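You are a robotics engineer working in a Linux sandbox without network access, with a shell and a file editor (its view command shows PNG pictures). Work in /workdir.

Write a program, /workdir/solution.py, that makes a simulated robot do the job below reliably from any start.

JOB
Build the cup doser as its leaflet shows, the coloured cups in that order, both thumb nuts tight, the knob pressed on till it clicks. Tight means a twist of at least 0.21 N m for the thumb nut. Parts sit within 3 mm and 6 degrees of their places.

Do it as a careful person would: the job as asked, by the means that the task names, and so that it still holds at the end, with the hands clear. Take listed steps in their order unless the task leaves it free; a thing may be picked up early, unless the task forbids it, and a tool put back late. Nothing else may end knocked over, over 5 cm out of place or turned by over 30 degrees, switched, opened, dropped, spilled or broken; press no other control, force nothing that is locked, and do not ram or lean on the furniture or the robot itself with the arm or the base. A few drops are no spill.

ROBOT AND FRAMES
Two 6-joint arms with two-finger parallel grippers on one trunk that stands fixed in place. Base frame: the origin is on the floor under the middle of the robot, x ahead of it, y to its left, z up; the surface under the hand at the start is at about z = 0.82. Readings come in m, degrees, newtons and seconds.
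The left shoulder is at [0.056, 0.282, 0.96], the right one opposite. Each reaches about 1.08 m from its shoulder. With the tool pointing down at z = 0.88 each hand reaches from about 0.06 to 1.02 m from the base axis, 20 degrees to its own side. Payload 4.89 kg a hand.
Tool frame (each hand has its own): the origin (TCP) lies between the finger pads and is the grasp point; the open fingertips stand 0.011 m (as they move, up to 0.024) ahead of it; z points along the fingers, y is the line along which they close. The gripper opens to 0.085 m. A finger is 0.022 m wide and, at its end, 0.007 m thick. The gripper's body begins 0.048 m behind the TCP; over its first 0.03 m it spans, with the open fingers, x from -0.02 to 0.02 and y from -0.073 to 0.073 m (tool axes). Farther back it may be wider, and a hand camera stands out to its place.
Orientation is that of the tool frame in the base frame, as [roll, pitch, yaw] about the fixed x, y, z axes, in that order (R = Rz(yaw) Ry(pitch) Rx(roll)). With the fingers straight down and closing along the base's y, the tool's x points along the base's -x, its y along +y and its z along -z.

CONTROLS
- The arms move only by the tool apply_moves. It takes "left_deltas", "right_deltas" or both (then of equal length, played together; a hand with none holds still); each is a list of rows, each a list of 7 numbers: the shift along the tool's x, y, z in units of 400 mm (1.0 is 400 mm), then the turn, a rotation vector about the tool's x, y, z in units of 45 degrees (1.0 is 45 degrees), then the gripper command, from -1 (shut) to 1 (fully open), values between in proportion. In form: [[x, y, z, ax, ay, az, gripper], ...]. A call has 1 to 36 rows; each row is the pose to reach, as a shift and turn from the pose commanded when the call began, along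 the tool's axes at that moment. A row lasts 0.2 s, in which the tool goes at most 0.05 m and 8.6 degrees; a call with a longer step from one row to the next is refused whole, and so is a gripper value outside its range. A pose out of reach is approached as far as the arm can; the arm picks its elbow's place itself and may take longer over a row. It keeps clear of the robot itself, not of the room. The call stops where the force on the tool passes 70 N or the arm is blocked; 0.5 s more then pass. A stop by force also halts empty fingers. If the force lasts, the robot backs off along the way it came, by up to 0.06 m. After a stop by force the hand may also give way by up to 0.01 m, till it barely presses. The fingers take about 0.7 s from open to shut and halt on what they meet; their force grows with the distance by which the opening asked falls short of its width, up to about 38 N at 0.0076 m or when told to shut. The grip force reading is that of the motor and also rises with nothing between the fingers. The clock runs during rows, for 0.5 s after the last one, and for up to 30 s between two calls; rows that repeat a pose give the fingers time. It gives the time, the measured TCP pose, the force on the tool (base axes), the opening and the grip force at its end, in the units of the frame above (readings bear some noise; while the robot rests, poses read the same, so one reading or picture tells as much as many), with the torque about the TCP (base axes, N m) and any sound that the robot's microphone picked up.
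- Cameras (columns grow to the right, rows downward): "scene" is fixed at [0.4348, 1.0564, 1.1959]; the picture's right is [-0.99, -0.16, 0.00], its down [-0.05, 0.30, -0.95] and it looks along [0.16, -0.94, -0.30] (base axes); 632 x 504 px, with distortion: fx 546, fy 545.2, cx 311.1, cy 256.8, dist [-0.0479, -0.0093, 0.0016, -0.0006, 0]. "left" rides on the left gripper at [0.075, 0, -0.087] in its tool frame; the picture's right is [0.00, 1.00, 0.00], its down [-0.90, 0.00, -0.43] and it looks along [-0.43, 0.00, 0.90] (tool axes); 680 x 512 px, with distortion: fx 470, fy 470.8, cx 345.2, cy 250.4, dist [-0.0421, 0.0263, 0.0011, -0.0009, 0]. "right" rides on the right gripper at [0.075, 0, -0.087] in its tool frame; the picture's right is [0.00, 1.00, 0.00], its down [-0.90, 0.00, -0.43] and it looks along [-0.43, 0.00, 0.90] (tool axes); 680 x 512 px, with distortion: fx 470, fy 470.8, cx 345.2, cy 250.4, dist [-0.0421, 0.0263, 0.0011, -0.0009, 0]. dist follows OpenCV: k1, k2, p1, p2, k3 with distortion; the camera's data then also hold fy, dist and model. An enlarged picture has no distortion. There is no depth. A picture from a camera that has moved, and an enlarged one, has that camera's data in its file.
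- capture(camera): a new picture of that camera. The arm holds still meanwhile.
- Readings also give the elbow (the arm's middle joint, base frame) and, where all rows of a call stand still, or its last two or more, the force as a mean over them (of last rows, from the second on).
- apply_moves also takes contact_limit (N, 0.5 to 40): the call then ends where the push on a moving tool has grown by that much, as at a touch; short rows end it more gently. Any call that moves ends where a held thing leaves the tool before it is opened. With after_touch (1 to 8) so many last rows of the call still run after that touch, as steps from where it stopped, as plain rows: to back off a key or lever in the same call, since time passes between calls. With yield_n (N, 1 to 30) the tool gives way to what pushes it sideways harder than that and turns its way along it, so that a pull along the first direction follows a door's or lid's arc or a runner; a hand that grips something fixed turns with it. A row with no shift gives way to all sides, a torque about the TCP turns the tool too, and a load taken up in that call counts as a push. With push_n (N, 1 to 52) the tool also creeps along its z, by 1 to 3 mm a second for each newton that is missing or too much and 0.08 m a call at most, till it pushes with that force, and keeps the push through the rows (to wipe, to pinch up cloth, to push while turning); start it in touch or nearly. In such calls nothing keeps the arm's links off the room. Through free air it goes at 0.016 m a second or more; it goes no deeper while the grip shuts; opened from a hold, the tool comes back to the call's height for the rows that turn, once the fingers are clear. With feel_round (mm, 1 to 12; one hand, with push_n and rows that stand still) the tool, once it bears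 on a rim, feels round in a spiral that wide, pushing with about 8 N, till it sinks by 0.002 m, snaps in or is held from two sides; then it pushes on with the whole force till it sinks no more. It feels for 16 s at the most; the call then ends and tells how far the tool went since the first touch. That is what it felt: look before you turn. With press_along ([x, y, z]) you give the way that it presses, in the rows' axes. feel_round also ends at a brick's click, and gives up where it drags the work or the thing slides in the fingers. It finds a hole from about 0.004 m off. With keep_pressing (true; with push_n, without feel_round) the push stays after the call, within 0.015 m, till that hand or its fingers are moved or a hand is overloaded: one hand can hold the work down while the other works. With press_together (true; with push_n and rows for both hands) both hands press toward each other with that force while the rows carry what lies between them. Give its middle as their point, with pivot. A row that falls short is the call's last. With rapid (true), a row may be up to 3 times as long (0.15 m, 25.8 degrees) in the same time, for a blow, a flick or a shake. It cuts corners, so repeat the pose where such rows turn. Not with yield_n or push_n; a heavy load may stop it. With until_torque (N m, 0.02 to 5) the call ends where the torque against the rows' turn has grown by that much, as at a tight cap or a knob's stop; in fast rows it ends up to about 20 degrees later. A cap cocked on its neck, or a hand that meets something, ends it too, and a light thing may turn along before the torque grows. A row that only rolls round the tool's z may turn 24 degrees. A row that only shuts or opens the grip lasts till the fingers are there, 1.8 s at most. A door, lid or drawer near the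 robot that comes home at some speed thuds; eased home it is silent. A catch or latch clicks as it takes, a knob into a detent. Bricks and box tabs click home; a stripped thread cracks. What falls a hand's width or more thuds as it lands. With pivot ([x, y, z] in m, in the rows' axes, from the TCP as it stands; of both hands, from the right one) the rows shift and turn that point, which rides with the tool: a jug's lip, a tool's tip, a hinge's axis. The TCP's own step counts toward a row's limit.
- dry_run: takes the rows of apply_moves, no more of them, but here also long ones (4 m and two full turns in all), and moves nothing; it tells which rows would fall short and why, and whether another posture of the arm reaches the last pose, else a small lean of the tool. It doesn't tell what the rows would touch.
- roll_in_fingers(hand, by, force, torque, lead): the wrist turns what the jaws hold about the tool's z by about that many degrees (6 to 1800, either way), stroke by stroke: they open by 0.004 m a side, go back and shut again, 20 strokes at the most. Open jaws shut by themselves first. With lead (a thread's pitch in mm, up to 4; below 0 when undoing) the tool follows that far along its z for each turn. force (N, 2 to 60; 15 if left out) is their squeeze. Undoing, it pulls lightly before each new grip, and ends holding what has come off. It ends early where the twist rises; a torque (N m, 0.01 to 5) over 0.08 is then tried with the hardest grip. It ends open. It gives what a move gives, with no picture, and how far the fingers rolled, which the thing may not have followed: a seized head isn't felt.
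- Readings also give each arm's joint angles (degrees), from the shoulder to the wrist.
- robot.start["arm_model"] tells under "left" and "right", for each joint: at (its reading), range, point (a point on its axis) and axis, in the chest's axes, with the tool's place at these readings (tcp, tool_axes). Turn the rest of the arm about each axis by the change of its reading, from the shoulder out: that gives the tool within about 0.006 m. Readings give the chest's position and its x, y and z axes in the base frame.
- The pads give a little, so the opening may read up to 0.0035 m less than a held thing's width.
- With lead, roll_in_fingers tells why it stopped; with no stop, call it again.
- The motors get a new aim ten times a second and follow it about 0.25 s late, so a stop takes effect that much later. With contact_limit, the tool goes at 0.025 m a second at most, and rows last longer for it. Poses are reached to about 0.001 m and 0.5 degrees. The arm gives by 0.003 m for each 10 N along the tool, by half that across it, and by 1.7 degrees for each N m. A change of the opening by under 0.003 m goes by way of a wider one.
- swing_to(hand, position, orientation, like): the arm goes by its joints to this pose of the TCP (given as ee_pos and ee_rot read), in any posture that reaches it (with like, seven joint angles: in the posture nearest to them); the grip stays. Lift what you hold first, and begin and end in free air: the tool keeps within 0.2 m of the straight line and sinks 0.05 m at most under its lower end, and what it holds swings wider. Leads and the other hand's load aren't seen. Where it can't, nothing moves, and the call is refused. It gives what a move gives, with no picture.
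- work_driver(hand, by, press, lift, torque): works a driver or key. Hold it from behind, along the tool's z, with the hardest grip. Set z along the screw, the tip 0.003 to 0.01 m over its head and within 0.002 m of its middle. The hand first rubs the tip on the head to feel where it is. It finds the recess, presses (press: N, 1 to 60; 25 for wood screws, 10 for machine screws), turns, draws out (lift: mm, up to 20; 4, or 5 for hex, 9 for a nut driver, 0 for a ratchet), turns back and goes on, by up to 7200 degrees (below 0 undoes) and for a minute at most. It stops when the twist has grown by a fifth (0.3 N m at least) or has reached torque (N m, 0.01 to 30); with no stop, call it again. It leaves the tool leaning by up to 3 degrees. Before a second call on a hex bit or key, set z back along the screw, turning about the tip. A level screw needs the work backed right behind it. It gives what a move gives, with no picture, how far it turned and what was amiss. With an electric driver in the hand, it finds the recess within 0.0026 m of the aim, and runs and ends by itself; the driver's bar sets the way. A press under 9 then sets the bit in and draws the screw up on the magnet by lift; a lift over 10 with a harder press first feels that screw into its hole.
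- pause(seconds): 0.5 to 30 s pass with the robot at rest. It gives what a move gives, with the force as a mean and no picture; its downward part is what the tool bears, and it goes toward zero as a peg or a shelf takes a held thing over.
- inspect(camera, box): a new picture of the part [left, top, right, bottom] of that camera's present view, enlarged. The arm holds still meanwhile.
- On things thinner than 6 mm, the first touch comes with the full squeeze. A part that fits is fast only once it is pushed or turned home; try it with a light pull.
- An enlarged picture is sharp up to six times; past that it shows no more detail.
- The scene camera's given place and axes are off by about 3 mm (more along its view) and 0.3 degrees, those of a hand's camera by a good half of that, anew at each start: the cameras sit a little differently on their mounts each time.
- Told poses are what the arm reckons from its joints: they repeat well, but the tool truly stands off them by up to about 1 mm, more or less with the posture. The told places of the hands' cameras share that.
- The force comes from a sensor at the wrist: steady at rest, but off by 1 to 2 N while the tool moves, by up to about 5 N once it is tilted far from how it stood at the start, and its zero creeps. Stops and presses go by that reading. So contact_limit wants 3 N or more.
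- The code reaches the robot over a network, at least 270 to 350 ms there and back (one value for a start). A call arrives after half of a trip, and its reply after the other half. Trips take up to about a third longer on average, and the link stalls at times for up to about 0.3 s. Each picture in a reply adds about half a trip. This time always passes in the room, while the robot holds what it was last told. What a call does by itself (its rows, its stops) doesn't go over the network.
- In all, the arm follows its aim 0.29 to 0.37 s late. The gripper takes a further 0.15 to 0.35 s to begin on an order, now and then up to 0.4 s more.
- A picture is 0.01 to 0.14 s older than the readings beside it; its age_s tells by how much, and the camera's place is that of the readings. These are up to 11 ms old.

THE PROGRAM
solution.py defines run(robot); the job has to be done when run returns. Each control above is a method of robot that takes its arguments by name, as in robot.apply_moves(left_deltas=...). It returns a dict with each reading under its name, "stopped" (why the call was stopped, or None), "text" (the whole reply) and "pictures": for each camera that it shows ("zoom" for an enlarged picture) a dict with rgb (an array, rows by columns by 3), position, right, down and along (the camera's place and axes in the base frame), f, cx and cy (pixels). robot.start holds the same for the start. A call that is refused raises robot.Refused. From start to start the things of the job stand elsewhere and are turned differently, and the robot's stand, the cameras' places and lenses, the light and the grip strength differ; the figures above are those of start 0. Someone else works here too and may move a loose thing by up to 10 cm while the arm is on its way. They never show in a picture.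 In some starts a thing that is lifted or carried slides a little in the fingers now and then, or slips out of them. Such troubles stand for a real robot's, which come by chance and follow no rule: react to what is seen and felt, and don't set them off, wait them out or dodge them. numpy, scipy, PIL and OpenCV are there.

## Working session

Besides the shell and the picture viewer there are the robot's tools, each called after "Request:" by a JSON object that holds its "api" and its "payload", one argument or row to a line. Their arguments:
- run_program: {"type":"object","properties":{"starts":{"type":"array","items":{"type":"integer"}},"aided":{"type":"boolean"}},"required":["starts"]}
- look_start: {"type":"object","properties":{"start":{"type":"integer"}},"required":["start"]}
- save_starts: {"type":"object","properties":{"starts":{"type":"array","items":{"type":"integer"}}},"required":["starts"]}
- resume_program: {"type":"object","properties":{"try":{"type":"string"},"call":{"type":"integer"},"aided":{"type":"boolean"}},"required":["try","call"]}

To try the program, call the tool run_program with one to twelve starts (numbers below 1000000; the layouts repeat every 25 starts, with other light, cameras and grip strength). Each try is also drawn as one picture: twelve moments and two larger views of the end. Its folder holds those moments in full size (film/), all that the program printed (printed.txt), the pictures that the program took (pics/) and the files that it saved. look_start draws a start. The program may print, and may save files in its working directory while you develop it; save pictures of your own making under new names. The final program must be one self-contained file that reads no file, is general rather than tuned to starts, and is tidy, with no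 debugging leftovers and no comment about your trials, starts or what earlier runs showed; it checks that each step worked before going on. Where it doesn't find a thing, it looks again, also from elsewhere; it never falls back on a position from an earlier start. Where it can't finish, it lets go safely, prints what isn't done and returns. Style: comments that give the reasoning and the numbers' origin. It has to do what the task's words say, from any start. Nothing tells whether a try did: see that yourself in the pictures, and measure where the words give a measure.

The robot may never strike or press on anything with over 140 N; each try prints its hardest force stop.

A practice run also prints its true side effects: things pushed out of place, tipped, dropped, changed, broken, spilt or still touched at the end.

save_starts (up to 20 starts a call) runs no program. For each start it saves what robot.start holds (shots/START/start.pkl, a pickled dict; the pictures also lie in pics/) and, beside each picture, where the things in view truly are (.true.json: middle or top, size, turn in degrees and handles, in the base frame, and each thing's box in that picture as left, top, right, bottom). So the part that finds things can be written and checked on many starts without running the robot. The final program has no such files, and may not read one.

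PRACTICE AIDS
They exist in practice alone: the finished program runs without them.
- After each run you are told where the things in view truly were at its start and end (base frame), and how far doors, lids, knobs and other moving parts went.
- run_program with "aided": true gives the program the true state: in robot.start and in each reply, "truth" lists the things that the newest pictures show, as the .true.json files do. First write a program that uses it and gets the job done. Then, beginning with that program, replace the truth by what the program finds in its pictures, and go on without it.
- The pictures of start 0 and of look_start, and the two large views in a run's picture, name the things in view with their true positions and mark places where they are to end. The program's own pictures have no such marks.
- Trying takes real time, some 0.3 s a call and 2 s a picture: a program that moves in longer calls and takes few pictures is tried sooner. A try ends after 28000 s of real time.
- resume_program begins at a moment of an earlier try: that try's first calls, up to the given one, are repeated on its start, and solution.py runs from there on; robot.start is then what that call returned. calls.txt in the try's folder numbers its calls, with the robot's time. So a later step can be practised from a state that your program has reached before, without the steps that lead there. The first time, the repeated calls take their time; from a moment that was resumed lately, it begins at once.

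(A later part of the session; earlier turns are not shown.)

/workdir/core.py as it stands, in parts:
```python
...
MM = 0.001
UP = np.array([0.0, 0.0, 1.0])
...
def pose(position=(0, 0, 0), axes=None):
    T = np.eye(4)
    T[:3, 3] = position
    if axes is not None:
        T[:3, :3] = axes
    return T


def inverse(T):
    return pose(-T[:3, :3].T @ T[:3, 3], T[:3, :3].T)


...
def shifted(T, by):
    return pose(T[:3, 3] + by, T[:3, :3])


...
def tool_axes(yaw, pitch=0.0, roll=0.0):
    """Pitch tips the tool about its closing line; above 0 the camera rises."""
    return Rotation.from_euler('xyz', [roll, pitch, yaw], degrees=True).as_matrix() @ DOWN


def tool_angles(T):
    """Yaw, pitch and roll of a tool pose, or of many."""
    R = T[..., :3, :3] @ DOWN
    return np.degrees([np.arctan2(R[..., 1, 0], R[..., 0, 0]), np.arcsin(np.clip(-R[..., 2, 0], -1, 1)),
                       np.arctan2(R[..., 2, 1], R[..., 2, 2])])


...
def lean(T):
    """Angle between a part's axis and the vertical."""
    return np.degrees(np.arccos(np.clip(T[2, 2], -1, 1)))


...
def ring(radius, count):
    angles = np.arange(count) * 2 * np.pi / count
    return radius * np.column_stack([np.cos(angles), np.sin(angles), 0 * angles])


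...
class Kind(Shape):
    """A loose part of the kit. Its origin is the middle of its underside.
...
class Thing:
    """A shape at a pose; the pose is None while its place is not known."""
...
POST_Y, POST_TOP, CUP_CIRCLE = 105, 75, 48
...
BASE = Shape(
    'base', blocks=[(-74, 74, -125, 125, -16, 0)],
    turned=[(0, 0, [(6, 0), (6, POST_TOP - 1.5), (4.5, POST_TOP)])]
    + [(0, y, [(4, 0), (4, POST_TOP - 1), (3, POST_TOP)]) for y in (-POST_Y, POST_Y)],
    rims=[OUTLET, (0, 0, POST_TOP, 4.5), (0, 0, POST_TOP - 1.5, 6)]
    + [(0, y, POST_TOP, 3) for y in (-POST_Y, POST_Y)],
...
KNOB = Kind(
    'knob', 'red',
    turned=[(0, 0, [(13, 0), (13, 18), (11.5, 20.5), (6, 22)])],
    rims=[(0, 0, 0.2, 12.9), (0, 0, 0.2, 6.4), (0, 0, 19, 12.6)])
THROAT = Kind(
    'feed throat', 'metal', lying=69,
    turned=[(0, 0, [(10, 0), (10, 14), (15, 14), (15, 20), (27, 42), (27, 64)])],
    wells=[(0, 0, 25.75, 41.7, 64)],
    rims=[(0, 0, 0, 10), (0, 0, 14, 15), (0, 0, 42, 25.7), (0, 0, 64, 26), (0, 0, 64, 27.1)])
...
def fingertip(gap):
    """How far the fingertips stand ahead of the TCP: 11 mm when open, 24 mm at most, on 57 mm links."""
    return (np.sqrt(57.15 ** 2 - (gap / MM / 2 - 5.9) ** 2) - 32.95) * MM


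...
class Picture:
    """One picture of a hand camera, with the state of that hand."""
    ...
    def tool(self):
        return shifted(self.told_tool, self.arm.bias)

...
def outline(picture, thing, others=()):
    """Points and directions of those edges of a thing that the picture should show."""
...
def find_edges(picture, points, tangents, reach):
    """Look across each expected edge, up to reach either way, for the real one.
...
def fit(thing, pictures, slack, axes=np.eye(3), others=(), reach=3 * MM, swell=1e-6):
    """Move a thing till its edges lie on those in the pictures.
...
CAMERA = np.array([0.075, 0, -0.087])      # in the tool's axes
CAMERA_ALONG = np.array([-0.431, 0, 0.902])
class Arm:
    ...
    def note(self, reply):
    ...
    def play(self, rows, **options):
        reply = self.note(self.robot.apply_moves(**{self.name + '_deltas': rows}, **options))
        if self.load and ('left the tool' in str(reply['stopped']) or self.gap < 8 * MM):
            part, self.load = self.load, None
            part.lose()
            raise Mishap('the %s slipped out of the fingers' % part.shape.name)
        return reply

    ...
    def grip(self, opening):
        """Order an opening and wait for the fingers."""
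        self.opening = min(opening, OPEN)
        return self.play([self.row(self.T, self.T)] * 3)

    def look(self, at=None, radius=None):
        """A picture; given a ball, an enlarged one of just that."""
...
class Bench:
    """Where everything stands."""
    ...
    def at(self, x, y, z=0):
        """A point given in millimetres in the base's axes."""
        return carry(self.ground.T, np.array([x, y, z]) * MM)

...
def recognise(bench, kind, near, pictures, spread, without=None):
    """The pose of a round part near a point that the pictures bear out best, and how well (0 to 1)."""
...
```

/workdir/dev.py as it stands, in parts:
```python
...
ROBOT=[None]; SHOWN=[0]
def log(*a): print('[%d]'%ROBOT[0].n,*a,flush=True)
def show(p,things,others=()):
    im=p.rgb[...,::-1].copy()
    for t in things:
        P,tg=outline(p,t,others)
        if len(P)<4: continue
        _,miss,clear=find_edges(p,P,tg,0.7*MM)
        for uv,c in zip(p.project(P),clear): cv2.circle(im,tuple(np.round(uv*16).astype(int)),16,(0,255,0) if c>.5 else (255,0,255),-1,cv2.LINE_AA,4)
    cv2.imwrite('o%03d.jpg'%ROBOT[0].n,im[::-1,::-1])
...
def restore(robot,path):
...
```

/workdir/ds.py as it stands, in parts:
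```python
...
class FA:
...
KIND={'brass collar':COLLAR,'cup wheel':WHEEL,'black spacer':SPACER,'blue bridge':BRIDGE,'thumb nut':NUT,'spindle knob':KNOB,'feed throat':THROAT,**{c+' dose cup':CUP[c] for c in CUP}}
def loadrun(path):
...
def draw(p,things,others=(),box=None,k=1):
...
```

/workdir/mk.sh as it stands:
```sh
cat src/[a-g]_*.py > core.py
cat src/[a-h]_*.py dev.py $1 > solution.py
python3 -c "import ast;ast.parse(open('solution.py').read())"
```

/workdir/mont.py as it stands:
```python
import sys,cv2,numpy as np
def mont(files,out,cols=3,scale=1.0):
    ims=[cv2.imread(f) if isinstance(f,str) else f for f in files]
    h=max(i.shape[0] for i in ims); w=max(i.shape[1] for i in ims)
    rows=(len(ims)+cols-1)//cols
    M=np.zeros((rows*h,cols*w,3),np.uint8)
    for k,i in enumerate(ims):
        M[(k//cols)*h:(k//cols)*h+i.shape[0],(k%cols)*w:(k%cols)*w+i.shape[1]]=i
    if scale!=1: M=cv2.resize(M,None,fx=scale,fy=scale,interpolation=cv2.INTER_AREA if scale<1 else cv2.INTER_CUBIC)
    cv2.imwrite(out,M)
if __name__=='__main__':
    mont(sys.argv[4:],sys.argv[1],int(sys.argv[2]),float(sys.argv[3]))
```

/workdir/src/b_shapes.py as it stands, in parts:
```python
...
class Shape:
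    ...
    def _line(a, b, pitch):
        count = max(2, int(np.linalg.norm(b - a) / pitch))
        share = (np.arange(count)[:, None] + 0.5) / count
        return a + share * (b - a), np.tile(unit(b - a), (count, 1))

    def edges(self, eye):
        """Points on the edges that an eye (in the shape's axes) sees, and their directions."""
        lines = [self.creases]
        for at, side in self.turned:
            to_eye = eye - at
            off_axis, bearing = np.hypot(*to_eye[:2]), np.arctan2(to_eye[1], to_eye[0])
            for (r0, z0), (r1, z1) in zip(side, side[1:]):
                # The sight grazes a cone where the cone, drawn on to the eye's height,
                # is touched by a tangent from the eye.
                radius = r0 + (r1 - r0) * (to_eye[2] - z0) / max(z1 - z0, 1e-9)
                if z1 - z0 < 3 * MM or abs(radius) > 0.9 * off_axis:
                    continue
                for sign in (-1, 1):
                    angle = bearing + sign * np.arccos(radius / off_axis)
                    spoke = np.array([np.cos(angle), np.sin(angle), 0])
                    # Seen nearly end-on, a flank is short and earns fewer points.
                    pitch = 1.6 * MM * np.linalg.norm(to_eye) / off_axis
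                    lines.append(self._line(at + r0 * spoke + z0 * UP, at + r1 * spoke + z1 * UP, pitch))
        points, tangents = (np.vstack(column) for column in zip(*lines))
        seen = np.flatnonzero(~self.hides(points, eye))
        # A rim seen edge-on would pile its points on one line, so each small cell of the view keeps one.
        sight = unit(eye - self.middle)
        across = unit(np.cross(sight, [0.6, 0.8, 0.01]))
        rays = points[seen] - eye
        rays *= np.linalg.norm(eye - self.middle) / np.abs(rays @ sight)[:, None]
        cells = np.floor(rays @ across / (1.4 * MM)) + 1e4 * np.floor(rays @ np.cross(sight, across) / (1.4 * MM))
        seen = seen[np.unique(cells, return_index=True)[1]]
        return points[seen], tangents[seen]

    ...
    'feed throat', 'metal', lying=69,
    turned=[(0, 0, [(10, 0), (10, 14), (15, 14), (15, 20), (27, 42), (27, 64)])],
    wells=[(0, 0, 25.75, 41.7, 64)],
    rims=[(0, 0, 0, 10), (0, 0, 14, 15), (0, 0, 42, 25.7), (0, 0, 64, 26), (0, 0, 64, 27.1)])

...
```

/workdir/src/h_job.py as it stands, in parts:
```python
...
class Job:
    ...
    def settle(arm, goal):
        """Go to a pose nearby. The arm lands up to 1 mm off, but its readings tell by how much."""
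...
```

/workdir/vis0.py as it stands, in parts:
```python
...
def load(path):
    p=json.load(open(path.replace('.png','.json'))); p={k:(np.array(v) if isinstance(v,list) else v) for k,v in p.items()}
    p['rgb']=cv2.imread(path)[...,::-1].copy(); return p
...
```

View /workdir/v/m.png

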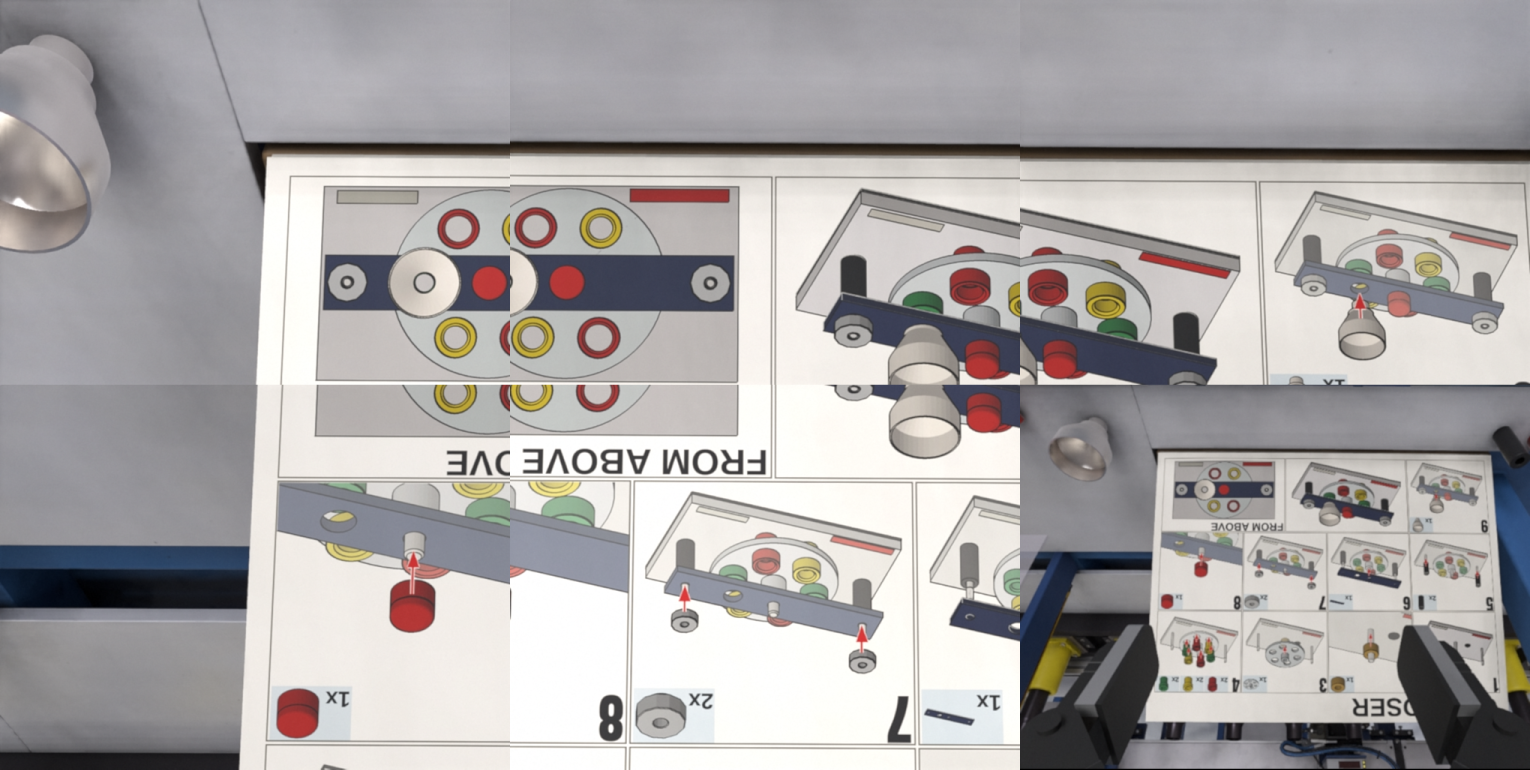

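```bash
cd /workdir && cat runs/013_start10/calls.txt | tail -16; ls runs/013_start10; cat > m6.py <<'E'
def tail(r): return ' | '.join(l for l in r['text'].split('\n') if not re.match(r'(left|right)_|chest|clock|(left|right) joints',l))
import re
def run(robot):
    job=restore(robot,'/workdir/runs/013_start10/c113.pkl'); R=ROBOT[0]
    try:
        arm=job.arms[0]; part=arm.load; arm.load=None
        arm.grip(40*MM)
        post=job.bench.at(0,POST_Y,72.4)
        job.settle(arm,pose(post+fingertip(29.4*MM)*UP,tool_axes(0))); z0=arm.T[2,3]
        def st(r): log('dz %.1f'%((arm.T[2,3]-z0)/MM),'yaw %.1f'%tool_angles(arm.T)[0],'j',r['left_joint angles'][-1],'f',arm.force,'tz',r['left_ft_torque'][2],'gap',arm.gap,'g',r['left_grasp_force'],'t',r['clock'],tail(r)[:150])
        for by in (1080,1080,700):
            r=arm.note(R.roll_in_fingers(hand=arm.name,by=by,force=15,torque=0.08,lead=1.25)); st(r)
            if r['stopped']: break
        show(arm.look(part.middle,0.03),[])
        st(arm.grip(0))
        for k in range(14):
            r=arm.play([[0,0,0,0,0,(i+1)/45,-1] for i in range(4)]+[[0,0,0,0,0,4/45,-1]]*2); st(r)
            if abs(r['left_ft_torque'][2])>0.32: break
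        st(arm.note(R.pause(seconds=1)))
        st(arm.grip(40*MM))
        show(arm.look(part.middle,0.03),[])
        st(arm.grip(0))
        st(arm.play([[0,0,0,0,0,(i+1)/45,-1] for i in range(36)],until_torque=0.28))
        st(arm.note(R.pause(seconds=1)))
        st(arm.grip(40*MM))
        show(arm.look(part.middle,0.03),[])
    except Exception: print(traceback.format_exc()[-900:])
E
sh mk.sh m6.py
```

```text
109 252.5 s apply_moves
110 257.5 s apply_moves
111 257.8 s capture
112 259.9 s apply_moves
113 261.8 s apply_moves
114 263.6 s apply_moves
115 293.2 s roll_in_fingers
116 293.5 s capture
117 359.4 s roll_in_fingers
118 359.6 s capture
119 431.1 s roll_in_fingers
120 431.4 s capture
121 501.9 s roll_in_fingers
122 502.2 s capture
123 572.0 s roll_in_fingers
124 572.2 s capture
c113.pkl
calls.txt
film
film.png
o111.jpg
o116.jpg
o118.jpg
o120.jpg
o122.jpg
o124.jpg
pics
printed.txt
solution.py
```

Request:
{"api": "resume_program", "payload": {
  "try": "013_start10",
  "call": 113
}}

```text
start 10: the program ran to its end; ended at 476 s after 31 calls; force stops 0; side effects: none; picture: runs/015_start10/film.png
truly, at the start (base frame, m): brass collar middle [0.617, 0.417, 0.839], turned 93.0 degrees; cup wheel middle [0.746, 0.365, 0.845], turned -90.0 degrees; green dose cup middle [0.856, -0.052, 0.84], turned 66.0 degrees; yellow dose cup middle [0.729, -0.266, 0.85], turned 33.0 degrees; red dose cup middle [0.598, -0.032, 0.85], turned -151.0 degrees; green dose cup middle [0.863, 0.132, 0.84], turned 148.0 degrees; yellow dose cup middle [0.753, -0.168, 0.85], turned 112.0 degrees; red dose cup middle [0.847, -0.113, 0.84], turned 149.0 degrees; blue bridge middle [0.796, 0.14, 0.846], turned -90.0 degrees; feed throat middle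 [0.843, -0.251, 0.852], turned 134.0 degrees; black spacer middle [0.791, 0.485, 0.855], turned -47.0 degrees; black spacer middle [0.665, 0.555, 0.855], turned 80.0 degrees; thumb nut middle [0.728, -0.094, 0.838], turned -121.0 degrees; thumb nut middle [0.652, -0.316, 0.828], turned 118.0 degrees; spindle knob middle [0.601, 0.365, 0.841], turned 109.0 degrees; doser base middle [0.67, 0.14, 0.875], turned -90.0 degrees
truly, at the end (base frame, m): brass collar middle [0.617, 0.417, 0.839], turned 93.0 degrees; cup wheel middle [0.746, 0.365, 0.845], turned -90.0 degrees; green dose cup middle [0.856, -0.052, 0.84], turned 66.0 degrees; red dose cup middle [0.598, -0.032, 0.85], turned -151.0 degrees; green dose cup middle [0.863, 0.132, 0.84], turned 148.0 degrees; red dose cup middle [0.847, -0.113, 0.84], turned 149.0 degrees; blue bridge middle [0.67, 0.141, 0.901], turned -90.0 degrees; feed throat middle [0.843, -0.251, 0.852], turned 134.0 degrees; black spacer middle [0.67, 0.245, 0.871], turned -44.0 degrees; black spacer middle [0.669, 0.035, 0.871], turned 84.0 degrees; thumb nut middle [0.67, 0.245, 0.913], turned -140.0 degrees; thumb nut middle [0.652, -0.316, 0.828], turned 118.0 degrees; spindle knob middle [0.601, 0.365, 0.841], turned 109.0 degrees; doser base middle [0.67, 0.14, 0.875], turned -90.0 degrees; doser kit board middle [0.708, 0.14, 0.835], turned -90.0 degrees; doser leaflet middle [1.002, 0.194, 0.955], turned -90.0 degrees
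truly, parts that move: gauge plunger slides from 0 (shut) to 45 (open) mm: -0 at the start, -0 to -0 on the way, -0 at the end
[118] dz -3.2 yaw -159.7 j -155.9 f [0.3 0.2 1.1] tz 0.02 gap 0.0452 g 0.1 t 334.2 fingers rolled: 1060.0 | strokes: 7
[119] dz -5.8 yaw -159.9 j -156.1 f [ 0.3 -0.5  0.8] tz 0.01 gap 0.0441 g 0.1 t 397.1 fingers rolled: 900.0 | strokes: 6
[120] dz -6.7 yaw -11.7 j -7.9 f [ 1.2 -0.5  1.1] tz 0.02 gap 0.0441 g 0.0 t 432.2 fingers rolled: 192.0 | strokes: 4 | stopped: the twist at the wrist rose to the torque asked for
[122] dz -6.7 yaw -11.7 j -7.9 f [0.8 0.1 0.8] tz 0.01 gap 0.0283 g 23.7 t 434.6 
[123] dz -6.7 yaw -15.2 j -11.4 f [ 0.5 -0.8  0.7] tz 0.06 gap 0.0283 g 23.6 t 436.7 
[124] dz -6.7 yaw -19.1 j -15.4 f [ 0.4 -1.1  0.8] tz 0.19 gap 0.0283 g 23.7 t 438.9 
[125] dz -6.7 yaw -23.2 j -19.4 f [ 0.2 -0.5  0. ] tz 0.16 gap 0.0283 g 22.9 t 441.0 
[126] dz -6.7 yaw -26.9 j -23.1 f [ 0.2 -0.6  0.2] tz 0.22 gap 0.0289 g 23.7 t 443.1 
[127] dz -6.7 yaw -30.9 j -27.1 f [ 1.6 -1.3  1. ] tz 0.32 gap 0.0289 g 23.9 t 445.2 
[128] dz -6.8 yaw -35.0 j -31.2 f [ 0.4 -0.8  0.6] tz 0.29 gap 0.0293 g 23.5 t 447.3 
[129] dz -6.8 yaw -38.9 j -35.1 f [ 0.  -0.3  1.8] tz 0.22 gap 0.0296 g 24.0 t 449.5 
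[130] dz -6.9 yaw -43.0 j -39.2 f [-1.2 -0.7  1.9] tz 0.18 gap 0.0296 g 24.2 t 451.6 
[131] dz -6.9 yaw -47.0 j -43.2 f [ 0.3 -0.3  1.1] tz 0.17 gap 0.03 g 24.1 t 453.7 
[132] dz -7.0 yaw -51.1 j -47.3 f [-0.7 -0.2  0.9] tz 0.13 gap 0.03 g 24.1 t 455.8 
[133] dz -7.0 yaw -55.3 j -51.5 f [1.6 0.1 0.5] tz 0.12 gap 0.0296 g 24.1 t 457.9 
[134] dz -7.0 yaw -59.4 j -55.6 f [-0.1 -0.6  1.7] tz 0.06 gap 0.0296 g 24.1 t 460.1 
[135] dz -7.0 yaw -63.7 j -59.9 f [-0.1 -1.   1.4] tz -0.01 gap 0.0293 g 23.3 t 462.2 
[136] dz -7.0 yaw -67.2 j -63.4 f [-0.3 -0.8  1. ] tz 0.15 gap 0.0283 g 23.5 t 464.3 
[137] dz -7.0 yaw -67.3 j -63.5 f [-0.5 -0.3  1.8] tz 0.15 gap 0.0283 g 23.9 t 466.1 
[138] dz -7.0 yaw -67.3 j -63.5 f [ 0.9 -0.6  0.6] tz 0.02 gap 0.0401 g 0.1 t 468.0 
[140] dz -7.0 yaw -67.3 j -63.5 f [-0.1 -0.2  1.8] tz -0.02 gap 0.0283 g 24.1 t 470.4 
[141] dz -7.0 yaw -68.4 j -64.6 f [-0.1 -0.7  0. ] tz -0.16 gap 0.0283 g 24.1 t 471.8 stopped in row 3 (left hand): the torque grew by the amount asked; the commanded pose is now the measured one
[142] dz -7.0 yaw -68.2 j -64.4 f [ 0.1 -0.8  0.8] tz 0.0 gap 0.0283 g 23.7 t 473.6 
[143] dz -7.0 yaw -68.0 j -64.2 f [ 0.8 -1.1  0.9] tz 0.01 gap 0.0401 g 0.1 t 475.5
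```

```bash
cd /workdir && ls runs/015_start10 runs/015_start10/pics; python3 mont.py v/m.png 3 0.7 runs/015_start10/o*.jpg; grep -o '"[a-z_]*grasp_force[^,]*' -r runs/*/ 2>/dev/null | head
```

```text
runs/015_start10:
calls.txt
film
film.png
o121.jpg
o139.jpg
o144.jpg
pics
printed.txt
solution.py

runs/015_start10/pics:
153_zoom.json
153_zoom.png
172_zoom.json
172_zoom.png
177_zoom.json
177_zoom.png
```

View /workdir/v/m.png

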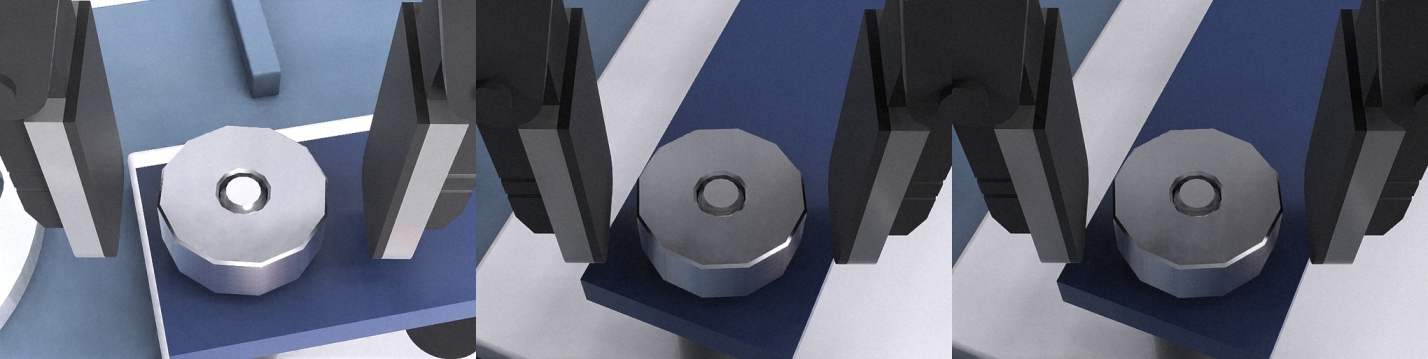

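```bash
cd /workdir && cp -r src src_v1 && python3 - <<'E'
import re
def sub(path, a, b, n=1):
    s=open(path).read(); assert s.count(a)>=1, (path,a); open(path,'w').write(s.replace(a,b,n))

# shapes: silhouettes at gentle bends, throat
sub('src/b_shapes.py', """                    lines.append(self._line(at + r0 * spoke + z0 * UP, at + r1 * spoke + z1 * UP, pitch))
""", """                    lines.append(self._line(at + r0 * spoke + z0 * UP, at + r1 * spoke + z1 * UP, pitch))
            for below, (r, z), above in zip(side, side[1:], side[2:]):
                # A gentle bend shows only where one of its sides faces the eye and the other does not.
                if below[1] < z < above[1] and r > 10 * MM:
                    spokes = ring(1.0, int(3 * r / MM))
                    sights = to_eye - r * spokes - z * UP
                    facing = [(sights * spokes).sum(axis=1) - sights[:, 2] * (r1 - r) / (z1 - z)
                              for r1, z1 in (below, above)]
                    spokes = spokes[facing[0] * facing[1] < 0]
                    lines.append((at + r * spokes + z * UP, np.cross(UP, spokes)))
""")
sub('src/b_shapes.py', """    turned=[(0, 0, [(10, 0), (10, 14), (15, 14), (15, 20), (27, 42), (27, 64)])],
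    wells=[(0, 0, 25.75, 41.7, 64)],
    rims=[(0, 0, 0, 10), (0, 0, 14, 15), (0, 0, 42, 25.7), (0, 0, 64, 26), (0, 0, 64, 27.1)])""",
"""    turned=[(0, 0, [(10, 0), (10, 16), (15, 16), (15, 20), (27, 43), (27, 64)])],
    wells=[(0, 0, 25.75, 42.7, 64)],
    rims=[(0, 0, 0.3, 9.8), (0, 0, 16, 15), (0, 0, 43, 25.7), (0, 0, 64, 26), (0, 0, 64, 27.1)])""")
E
sh mk.sh m6.py; cat t_close.py; cat ds.py | head -60; cat vis0.py | head -40
```

```text
from ds import *
ims=[]
for path in sys.argv[2:]:
    s,bench,pics=loadrun(path); groups={}
    for p in pics:
        if isinstance(p.tag,dict): groups.setdefault(tuple(p.tag['centre']),[]).append(p); p.aim=np.array(p.tag['centre'])
    out=[]
    for c,ps in groups.items():
        t=ps[0].tag; kind=KIND[t['name']]; t0=time.time()
        th,sc=recognise(bench,kind,np.array(c)+[0.003,-0.003,0],ps,spread=10*MM)
        out.append('%s %.2f e%s lean %d/%d %.1fs'%(kind.name[:6],sc,((th.middle-c)*1e3).round(1),lean(th.T),t['tilt'],time.time()-t0))
        if kind in (NUT,KNOB,THROAT) or t['tilt']>5:
            for p in ps: ims.append(cv2.resize(draw(p,[th],box=kind.size+0.005,k=1),(200,200)))
    print(s,'\n  '.join(out))
mont(ims,sys.argv[1],8)
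import pickle,glob,re,time,sys
from core import *
from vis0 import truth, base_of
from mont import mont
class FA:
    def __init__(s,name): s.name=name; s.mount=np.eye(4); s.white=np.ones(3); s.bias=np.zeros(3)
KIND={'brass collar':COLLAR,'cup wheel':WHEEL,'black spacer':SPACER,'blue bridge':BRIDGE,'thumb nut':NUT,'spindle knob':KNOB,'feed throat':THROAT,**{c+' dose cup':CUP[c] for c in CUP}}
def loadrun(path):
    d=pickle.load(open(path+'/rec.pkl','rb')); s=int(re.search(r'start(\d+)',path).group(1))
    rec=d if isinstance(d,list) else d['rec']
    arms={n:FA(n) for n in('left','right')}; pics=[]
    for r in rec:
        a=arms[r['hand']]; a.T=r['T']; a.gap=r['gap']; p=Picture(r['shot'],a); p.tag=r['tag']; pics.append(p)
    b=base_of(s); base=Thing(BASE,pose([*b,0.846]))
    for n,a in arms.items():
        cal=[p for p in pics if p.tag=='cal' and p.arm is a]
        b2=Thing(BASE,base.T); calibrate(a,b2,cal)
        if n=='left': base.T=b2.T
        else: a.bias=base.T[:3,3]-b2.T[:3,3]
        if 'white_of' in globals(): a.white=white_of(base,cal)
    return s,Bench(base),pics
def draw(p,things,others=(),box=None,k=1):
    im=cv2.resize(p.rgb[...,::-1],None,fx=k,fy=k,interpolation=cv2.INTER_CUBIC)
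    for t in things:
        P,tg=outline(p,t,others)
        if len(P)<4: continue
        _,miss,clear=find_edges(p,P,tg,0.7*MM)
        for uv,c in zip((p.project(P)+.5)*k-.5,clear): cv2.circle(im,tuple(np.round(uv*16).astype(int)),16,(0,255,0) if c>.5 else (255,0,255),-1,cv2.LINE_AA,4)
    if box is not None:
        c=(p.project(things[0].middle)*k).astype(int); h=int(box*p.scale(things[0].middle)*k)
        im=cv2.copyMakeBorder(im,h+500,h+500,h+500,h+500,0)[c[1]+500:c[1]+500+2*h,c[0]+500:c[0]+500+2*h]
    return im[::-1,::-1].copy()
import numpy as np, cv2, pickle, json
def proj(pic,P):
    P=np.asarray(P,float)
    d=P-np.asarray(pic['position'])
    z=d@np.asarray(pic['along']); x=d@np.asarray(pic['right'])/z; y=d@np.asarray(pic['down'])/z
    if 'dist' in pic:
        k1,k2,p1,p2,k3=pic['dist']; r2=x*x+y*y; rad=1+k1*r2+k2*r2*r2+k3*r2**3
        x,y=x*rad+2*p1*x*y+p2*(r2+2*x*x), y*rad+p1*(r2+2*y*y)+2*p2*x*y
    return np.stack([pic['f']*x+pic['cx'],pic.get('fy',pic['f'])*y+pic['cy']],-1)
def ray(pic,uv):
    uv=np.asarray(uv,float)
    x=(uv[...,0]-pic['cx'])/pic['f']; y=(uv[...,1]-pic['cy'])/pic.get('fy',pic['f'])
    if 'dist' in pic:
        k1,k2,p1,p2,k3=pic['dist']; x0,y0=x,y
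        for _ in range(8):
            r2=x*x+y*y; rad=1+k1*r2+k2*r2*r2+k3*r2**3
            x,y=(x0-2*p1*x*y-p2*(r2+2*x*x))/rad,(y0-p1*(r2+2*y*y)-2*p2*x*y)/rad
    return x[...,None]*np.asarray(pic['right'])+y[...,None]*np.asarray(pic['down'])+np.asarray(pic['along'])
def onz(pic,uv,z):
    d=ray(pic,uv); o=np.asarray(pic['position'])
    return o+d*((z-o[2])/d[...,2])[...,None]
def load(path):
    p=json.load(open(path.replace('.png','.json'))); p={k:(np.array(v) if isinstance(v,list) else v) for k,v in p.items()}
    p['rgb']=cv2.imread(path)[...,::-1].copy(); return p
def truth(s):
    th={}
    for c in ['scene','left','right']:
        for t in json.load(open(f'/workdir/shots/{s%25}/pics/000_{c}.true.json'))['things']:
            if 'yaw' in t: th[(t['name'],tuple(t['centre']))]=t
    return list(th.values())
def base_of(s):
    b=[t for t in truth(s) if t['name']=='blue bridge'][0]['centre']
    return np.array([b[0]-0.126,b[1]])
def ortho(pic,x0,x1,y0,y1,z,res):
    xs=x1-res*np.arange(round((x1-x0)/res)); ys=y1-res*np.arange(round((y1-y0)/res))
    X,Y=np.meshgrid(xs,ys,indexing='ij'); uv=proj(pic,np.stack([X,Y,np.full_like(X,z)],-1)).astype(np.float32)
    return cv2.remap(pic['rgb'],uv[...,0],uv[...,1],cv2.INTER_CUBIC)
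```

```bash
cd /workdir && cat > t_th.py <<'E'
from ds import *
ims=[]
for path in sys.argv[2:]:
    s,bench,pics=loadrun(path); groups={}
    for p in pics:
        if isinstance(p.tag,dict): groups.setdefault(tuple(p.tag['centre']),[]).append(p); p.aim=np.array(p.tag['centre'])
    for c,ps in groups.items():
        t=ps[0].tag; kind=KIND[t['name']]; t0=time.time()
        if kind not in (THROAT,KNOB): continue
        th,sc=recognise(bench,kind,np.array(c)+[0.003,-0.003,0],ps,spread=10*MM)
        print(s,'%s %.2f e%s lean %d/%d %.1fs'%(kind.name[:6],sc,((th.middle-c)*1e3).round(1),lean(th.T),t['tilt'],time.time()-t0))
        if kind is THROAT:
            for p in ps: ims.append(cv2.resize(draw(p,[th],box=kind.size+0.003,k=1),(330,330)))
mont(ims,sys.argv[1],4)
E
python3 t_th.py v/m.png runs/006_start15 runs/006_start3 runs/006_start9 runs/007_start47
```

```text
47 knob 0.84 e[ 0.9 -0.8  3.3] lean 2/0 0.2s
47 feed t 0.61 e[1.3 0.2 2.5] lean 2/4 0.3s
```

View /workdir/v/m.png

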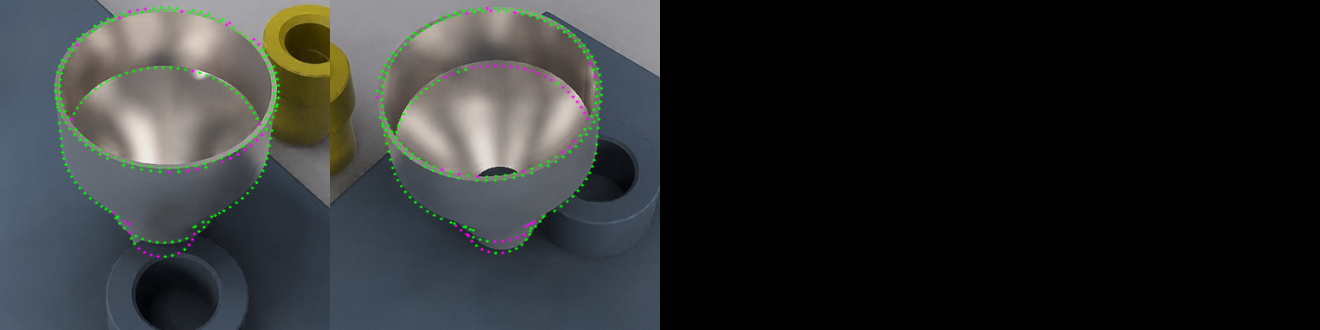

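```bash
cd /workdir && ls runs/014_start10/pics runs/006_start3/pics runs/006_start9/pics | tr '\n' ' '; cat p3.py | head -70
```

```text
runs/006_start3/pics: 000_left.json 000_left.png 000_right.json 000_right.png 000_scene.json 000_scene.png 004_left.json 004_left.png 006_left.json 006_left.png 009_left.json 009_left.png 011_left.json 011_left.png 014_left.json 014_left.png 018_left.json 018_left.png 020_left.json 020_left.png 023_left.json 023_left.png 025_left.json 025_left.png 029_right.json 029_right.png 032_right.json 032_right.png 034_right.json 034_right.png 037_right.json 037_right.png 040_right.json 040_right.png 043_right.json 043_right.png 046_right.json 046_right.png 048_right.json 048_right.png  runs/006_start9/pics: 000_left.json 000_left.png 000_right.json 000_right.png 000_scene.json 000_scene.png 004_left.json 004_left.png 006_left.json 006_left.png 009_left.json 009_left.png 011_left.json 011_left.png 014_left.json 014_left.png 018_left.json 018_left.png 020_left.json 020_left.png 023_left.json 023_left.png 025_left.json 025_left.png 029_right.json 029_right.png 032_right.json 032_right.png 034_right.json 034_right.png 037_right.json 037_right.png 040_right.json 040_right.png 043_right.json 043_right.png 045_right.json 045_right.png 048_right.json 048_right.png  runs/014_start10/pics: 124_left.json 124_left.png 127_zoom.json 127_zoom.png 129_zoom.json 129_zoom.png 132_left.json 132_left.png 139_left.json 139_left.png 154_left.json 154_left.png 158_left.json 158_left.png 160_zoom.json 160_zoom.png 163_zoom.json 163_zoom.png 166_zoom.json 166_zoom.png 168_right.json 168_right.png 175_right.json 175_right.png 184_right.json 184_right.png 186_zoom.json 186_zoom.png 188_zoom.json 188_zoom.png 191_right.json 191_right.png 193_right.json 193_right.png 195_right.json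 195_right.png 198_zoom.json 198_zoom.png 200_zoom.json 200_zoom.png 205_left.json 205_left.png 212_left.json 212_left.png 220_left.json 220_left.png import pickle
REC=[]
_init=Picture.__init__
def _rec(self,shot,arm):
    _init(self,shot,arm); REC.append(dict(shot=shot,hand=arm.name,T=arm.T,gap=arm.gap,tag=TAG[0]))
Picture.__init__=_rec
TAG=['']
def run(robot):
    L,R=Arm(robot,'left'),Arm(robot,'right')
    park=lambda a:pose([0.38,a.side*0.5,1.18],tool_axes(0))
    R.move(park(R))
    L.move(pose([0.5,0.12,1.2],tool_axes(0)))
    TAG[0]='find'; p=L.look()
    base=Thing(BASE,spot_base(p,0.846))
    fit(base,[p],(10,10,3,.05,.05,5),reach=6*MM)
    seen={}
    def learn():
        for t in robot.capture(camera='scene').get('truth',[])+robot.start['truth']:
            if 'tilt' in t and any(k in t['name'] for k in ('cup','nut','throat','spacer','collar','knob')) and 'wheel' not in t['name'] and t['size'][0]<0.06: seen[tuple(t['centre'])]=t
    for a in (L,R):
        pics=[]; TAG[0]='cal'
        for yaw,pitch,dist in ((0,10,0.3),(80,0,0.27),(0,-15,0.25),(-80,0,0.27)):
            a.move(viewpoint(carry(base.T,[0,0,0.02]),dist,-yaw*a.side,pitch)); pics.append(a.look())
        calibrate(a,base,pics); bench=Bench(base)
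        TAG[0]='survey'
        for k,y in enumerate((50,145,240,335,430,525)):
            T=viewpoint(bench.at((85,55)[k%2],a.side*(y+50),-20),0.33,90*a.side,14)
            if bench.arm_room(a,T[None])[0]<0.015: print('far',k,bench.arm_room(a,T[None])); continue
            a.move(T); a.look()
        a.move(shifted(a.T,[-0.1,0,0.05]),park(a))
        learn()
        for c,t in seen.items():
            if (c[1]>base.T[1,3]+0.05)!=(a is L): continue
            if t['tilt']==0 and not any(k in t['name'] for k in('nut','throat','knob','collar')) and (int(c[0]*1000)%3): continue
            TAG[0]=t
            for sg in (1,-1):
                V=np.array([viewpoint(np.array(c),0.24,sg*y,pt) for y in (50,35,65,20) for pt in (-10,-18,0)])
                ok=np.nonzero((bench.arm_room(a,V)>0.015)&(bench.finger_room(V,OPEN)>0.012))[0]
                if not len(ok): print('no view',t['name'],sg); continue
                if apart(a.T[:3,3],V[ok[0]][:3,3])>0.15: a.move(shifted(a.T,[0,0,0.04]),shifted(V[ok[0]],[0,0,0.04]),V[ok[0]])
                else: a.move(V[ok[0]])
                a.look(np.array(c),0.06)
        a.move(shifted(a.T,[-0.05,0,0.1]),park(a))
    pickle.dump(dict(rec=REC,mount={a.name:a.mount for a in (L,R)},base=base.T),open('rec.pkl','wb'))
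```

```bash
cd /workdir && cat > t_th2.py <<'E'
from ds import *
from vis0 import load
st=pickle.load(open('runs/014_start10/c180.pkl','rb'))
arms={}
for d in st['arms']:
    a=FA(d['name']); a.mount=d['mount']; a.bias=d['bias']; a.white=d['white']; arms[a.name]=a
def pic(f,hand,gap=0.085):
    sh=load('runs/014_start10/pics/'+f+'.png'); a=arms[hand]
    C=pose(sh['position'],np.column_stack([sh['right'],sh['down'],sh['along']]))
    M=pose(CAMERA,np.column_stack([[0,1,0],np.cross(CAMERA_ALONG,[0,1,0]),CAMERA_ALONG]))
    a.T=shifted(C@inverse(M),a.bias); a.gap=gap
    p=Picture(sh,a)
    if 'zoom' in f: p.fingers[:]=0
    return p
bench=Bench(Thing(BASE,st['base']))
ly=[pic('198_zoom','right'),pic('200_zoom','right')]
th,sc=recognise(bench,THROAT,np.array([0.8476,0.0933,0.8476]),ly,10*MM); print(sc,lean(th.T))
ims=[cv2.resize(draw(p,[th],box=0.045,k=2),(500,500)) for p in ly]
p=pic('212_left','left',0.0532); a=[d for d in st['arms'] if d['name']=='left'][0]
t=fit(Thing(THROAT,p.tool@a['grasp']),[p],(1,1,1,2,2,2),swell=0.04)
ims.append(cv2.resize(draw(p,[t],box=0.045,k=2),(500,500)))
mont(ims,'v/m.png',3)
E
python3 t_th2.py
```

```text
0.7262896488497661 55.66278498084651
```

View /workdir/v/m.png

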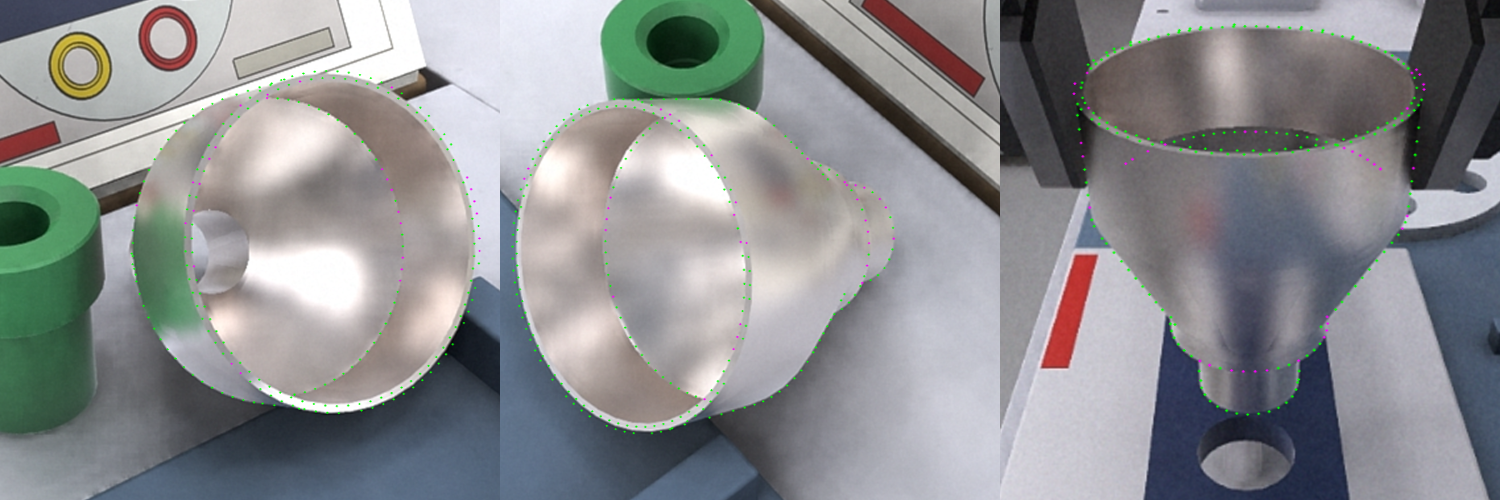

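```bash
cd /workdir && cat >> t_th2.py <<'E'
sets=[(ly,th.T,1e-6),([p],t.T,1e-6)]
up=[pic('163_zoom','right'),pic('166_zoom','right')]
u,sc=recognise(bench,THROAT,np.array([0.843,-0.251,0.852]),up,10*MM); print(sc,lean(u.T),u.middle); sets.append((up,u.T,1e-6))
s,b2,pics=loadrun('runs/007_start47')
ps=[q for q in pics if isinstance(q.tag,dict) and q.tag['name']=='feed throat']
for q in ps: q.aim=np.array(q.tag['centre'])
u,sc=recognise(b2,THROAT,np.array(ps[0].tag['centre']),ps,10*MM); sets.append((ps,u.T,1e-6))
def make(v):
    Rt,Ri,H,zb,Rb,zi,ri,zs,rs,z0,r0=v
    return Kind('feed throat','metal',lying=69,turned=[(0,0,[(r0,0),(r0,z0),(rs,z0),(rs,zs),(Rb,zb),(Rt,H)])],wells=[(0,0,max(Ri,ri)+0.05,zi-0.3,H)],
      rims=[(0,0,0.3,r0-0.2),(0,0,z0,rs),(0,0,zi,ri),(0,0,H,Ri),(0,0,H,Rt)])
def cost(v,keep=False):
    k=make(v); tot=0; out=[]
    for ps,T,sw in sets:
        t=fit(Thing(k,T),ps,(3,3,3,5,5,5),reach=1.5*MM); out.append(t)
        for q in ps:
            P,tg=outline(q,t); _,miss,clear=find_edges(q,P,tg,0.9*MM); tot+=(clear*np.exp(-(miss/0.4e-3)**2)).mean()
    return (tot,out) if keep else tot
v=np.array([26.5,25.4,64,43,26.5,43,25.4,20,15,16,10.]); best=cost(v); print(best)
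for step in (1,0.5,0.5,0.25,0.25):
    for i in range(len(v)):
        for d in (step,-step):
            while True:
                w=v.copy(); w[i]+=d; c=cost(w)
                if c>best+0.004: v,best=w,c
                else: break
    print(step,best,v)
_,out=cost(v,True)
mont([cv2.resize(draw(q,[t],box=0.042,k=2),(375,375)) for (ps,_,_),t in zip(sets,out) for q in ps],'v/m.png',4)
for t in out: print(t.T[:3,3].round(4),lean(t.T))
E
time python3 t_th2.py
```

```text
0.7262896488497661 55.66278498084651
0.720606215604414 0.21093066434276975 [ 0.84259492 -0.25113083  0.85408335]
3.819032219796582
1 4.300175749120891 [26.5 25.4 64.  43.  26.5 44.  25.4 20.  15.  16.  10. ]
0.5 4.825135824235617 [27.  25.4 63.5 42.5 26.5 44.5 25.4 20.  15.  16.  10. ]
0.5 4.855640008503172 [27.  25.9 63.5 42.5 26.5 44.5 25.4 20.  15.  16.  10. ]
0.25 5.217528958604327 [27.   25.65 63.75 42.5  26.5  44.5  25.4  20.25 15.   16.   10.  ]
0.25 5.217528958604327 [27.   25.65 63.75 42.5  26.5  44.5  25.4  20.25 15.   16.   10.  ]
[0.8738 0.0928 0.8292] 55.92115288195958
[0.6702 0.093  0.9264] 1.6406852571456718
[ 0.8425 -0.2512  0.8216] 0.10369413723407894
[ 0.8298 -0.3088  0.8362] 3.58262251830346
real	0m15.629s
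user	0m15.372s
sys	0m0.472s
```

View /workdir/v/m.png

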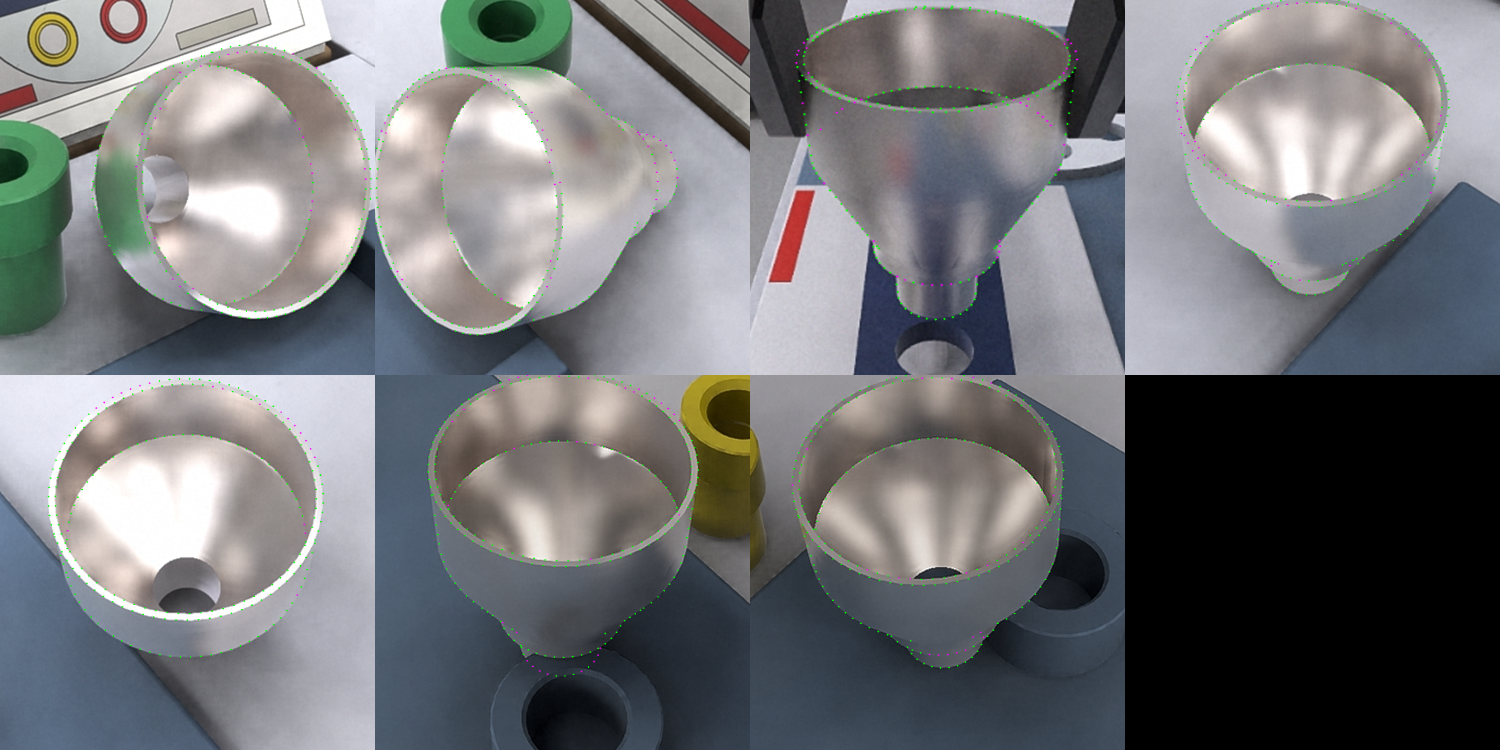

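```bash
cd /workdir && sed -i 's/^v=np.array(\[26.5,25.4.*$/v=np.array([26.5,25,64,44,26.5,44,25,20,15,16,10.]); best=cost(v); print(best)/; s/for step in (1,0.5,0.5,0.25,0.25)/for step in (0.5,0.25,0.25)/' t_th2.py && python3 t_th2.py
```

```text
0.7262896488497661 55.66278498084651
0.720606215604414 0.21093066434276975 [ 0.84259492 -0.25113083  0.85408335]
3.4423492944515885
0.5 4.305669797041999 [26.5 25.5 64.5 43.5 26.5 45.5 25.  20.  15.  16.  10. ]
0.25 4.974799753655149 [27.   25.5  64.25 43.   26.5  45.5  25.25 20.5  15.   16.25  9.75]
0.25 5.060035007945298 [27.   25.75 64.25 43.   26.5  45.25 25.25 20.75 15.   16.25  9.75]
[0.8742 0.0928 0.8289] 55.97596917260147
[0.6702 0.0931 0.9259] 1.6418802135170978
[ 0.8425 -0.2512  0.8211] 0.0951120488215065
[ 0.8297 -0.3089  0.8357] 3.60994357696573
```

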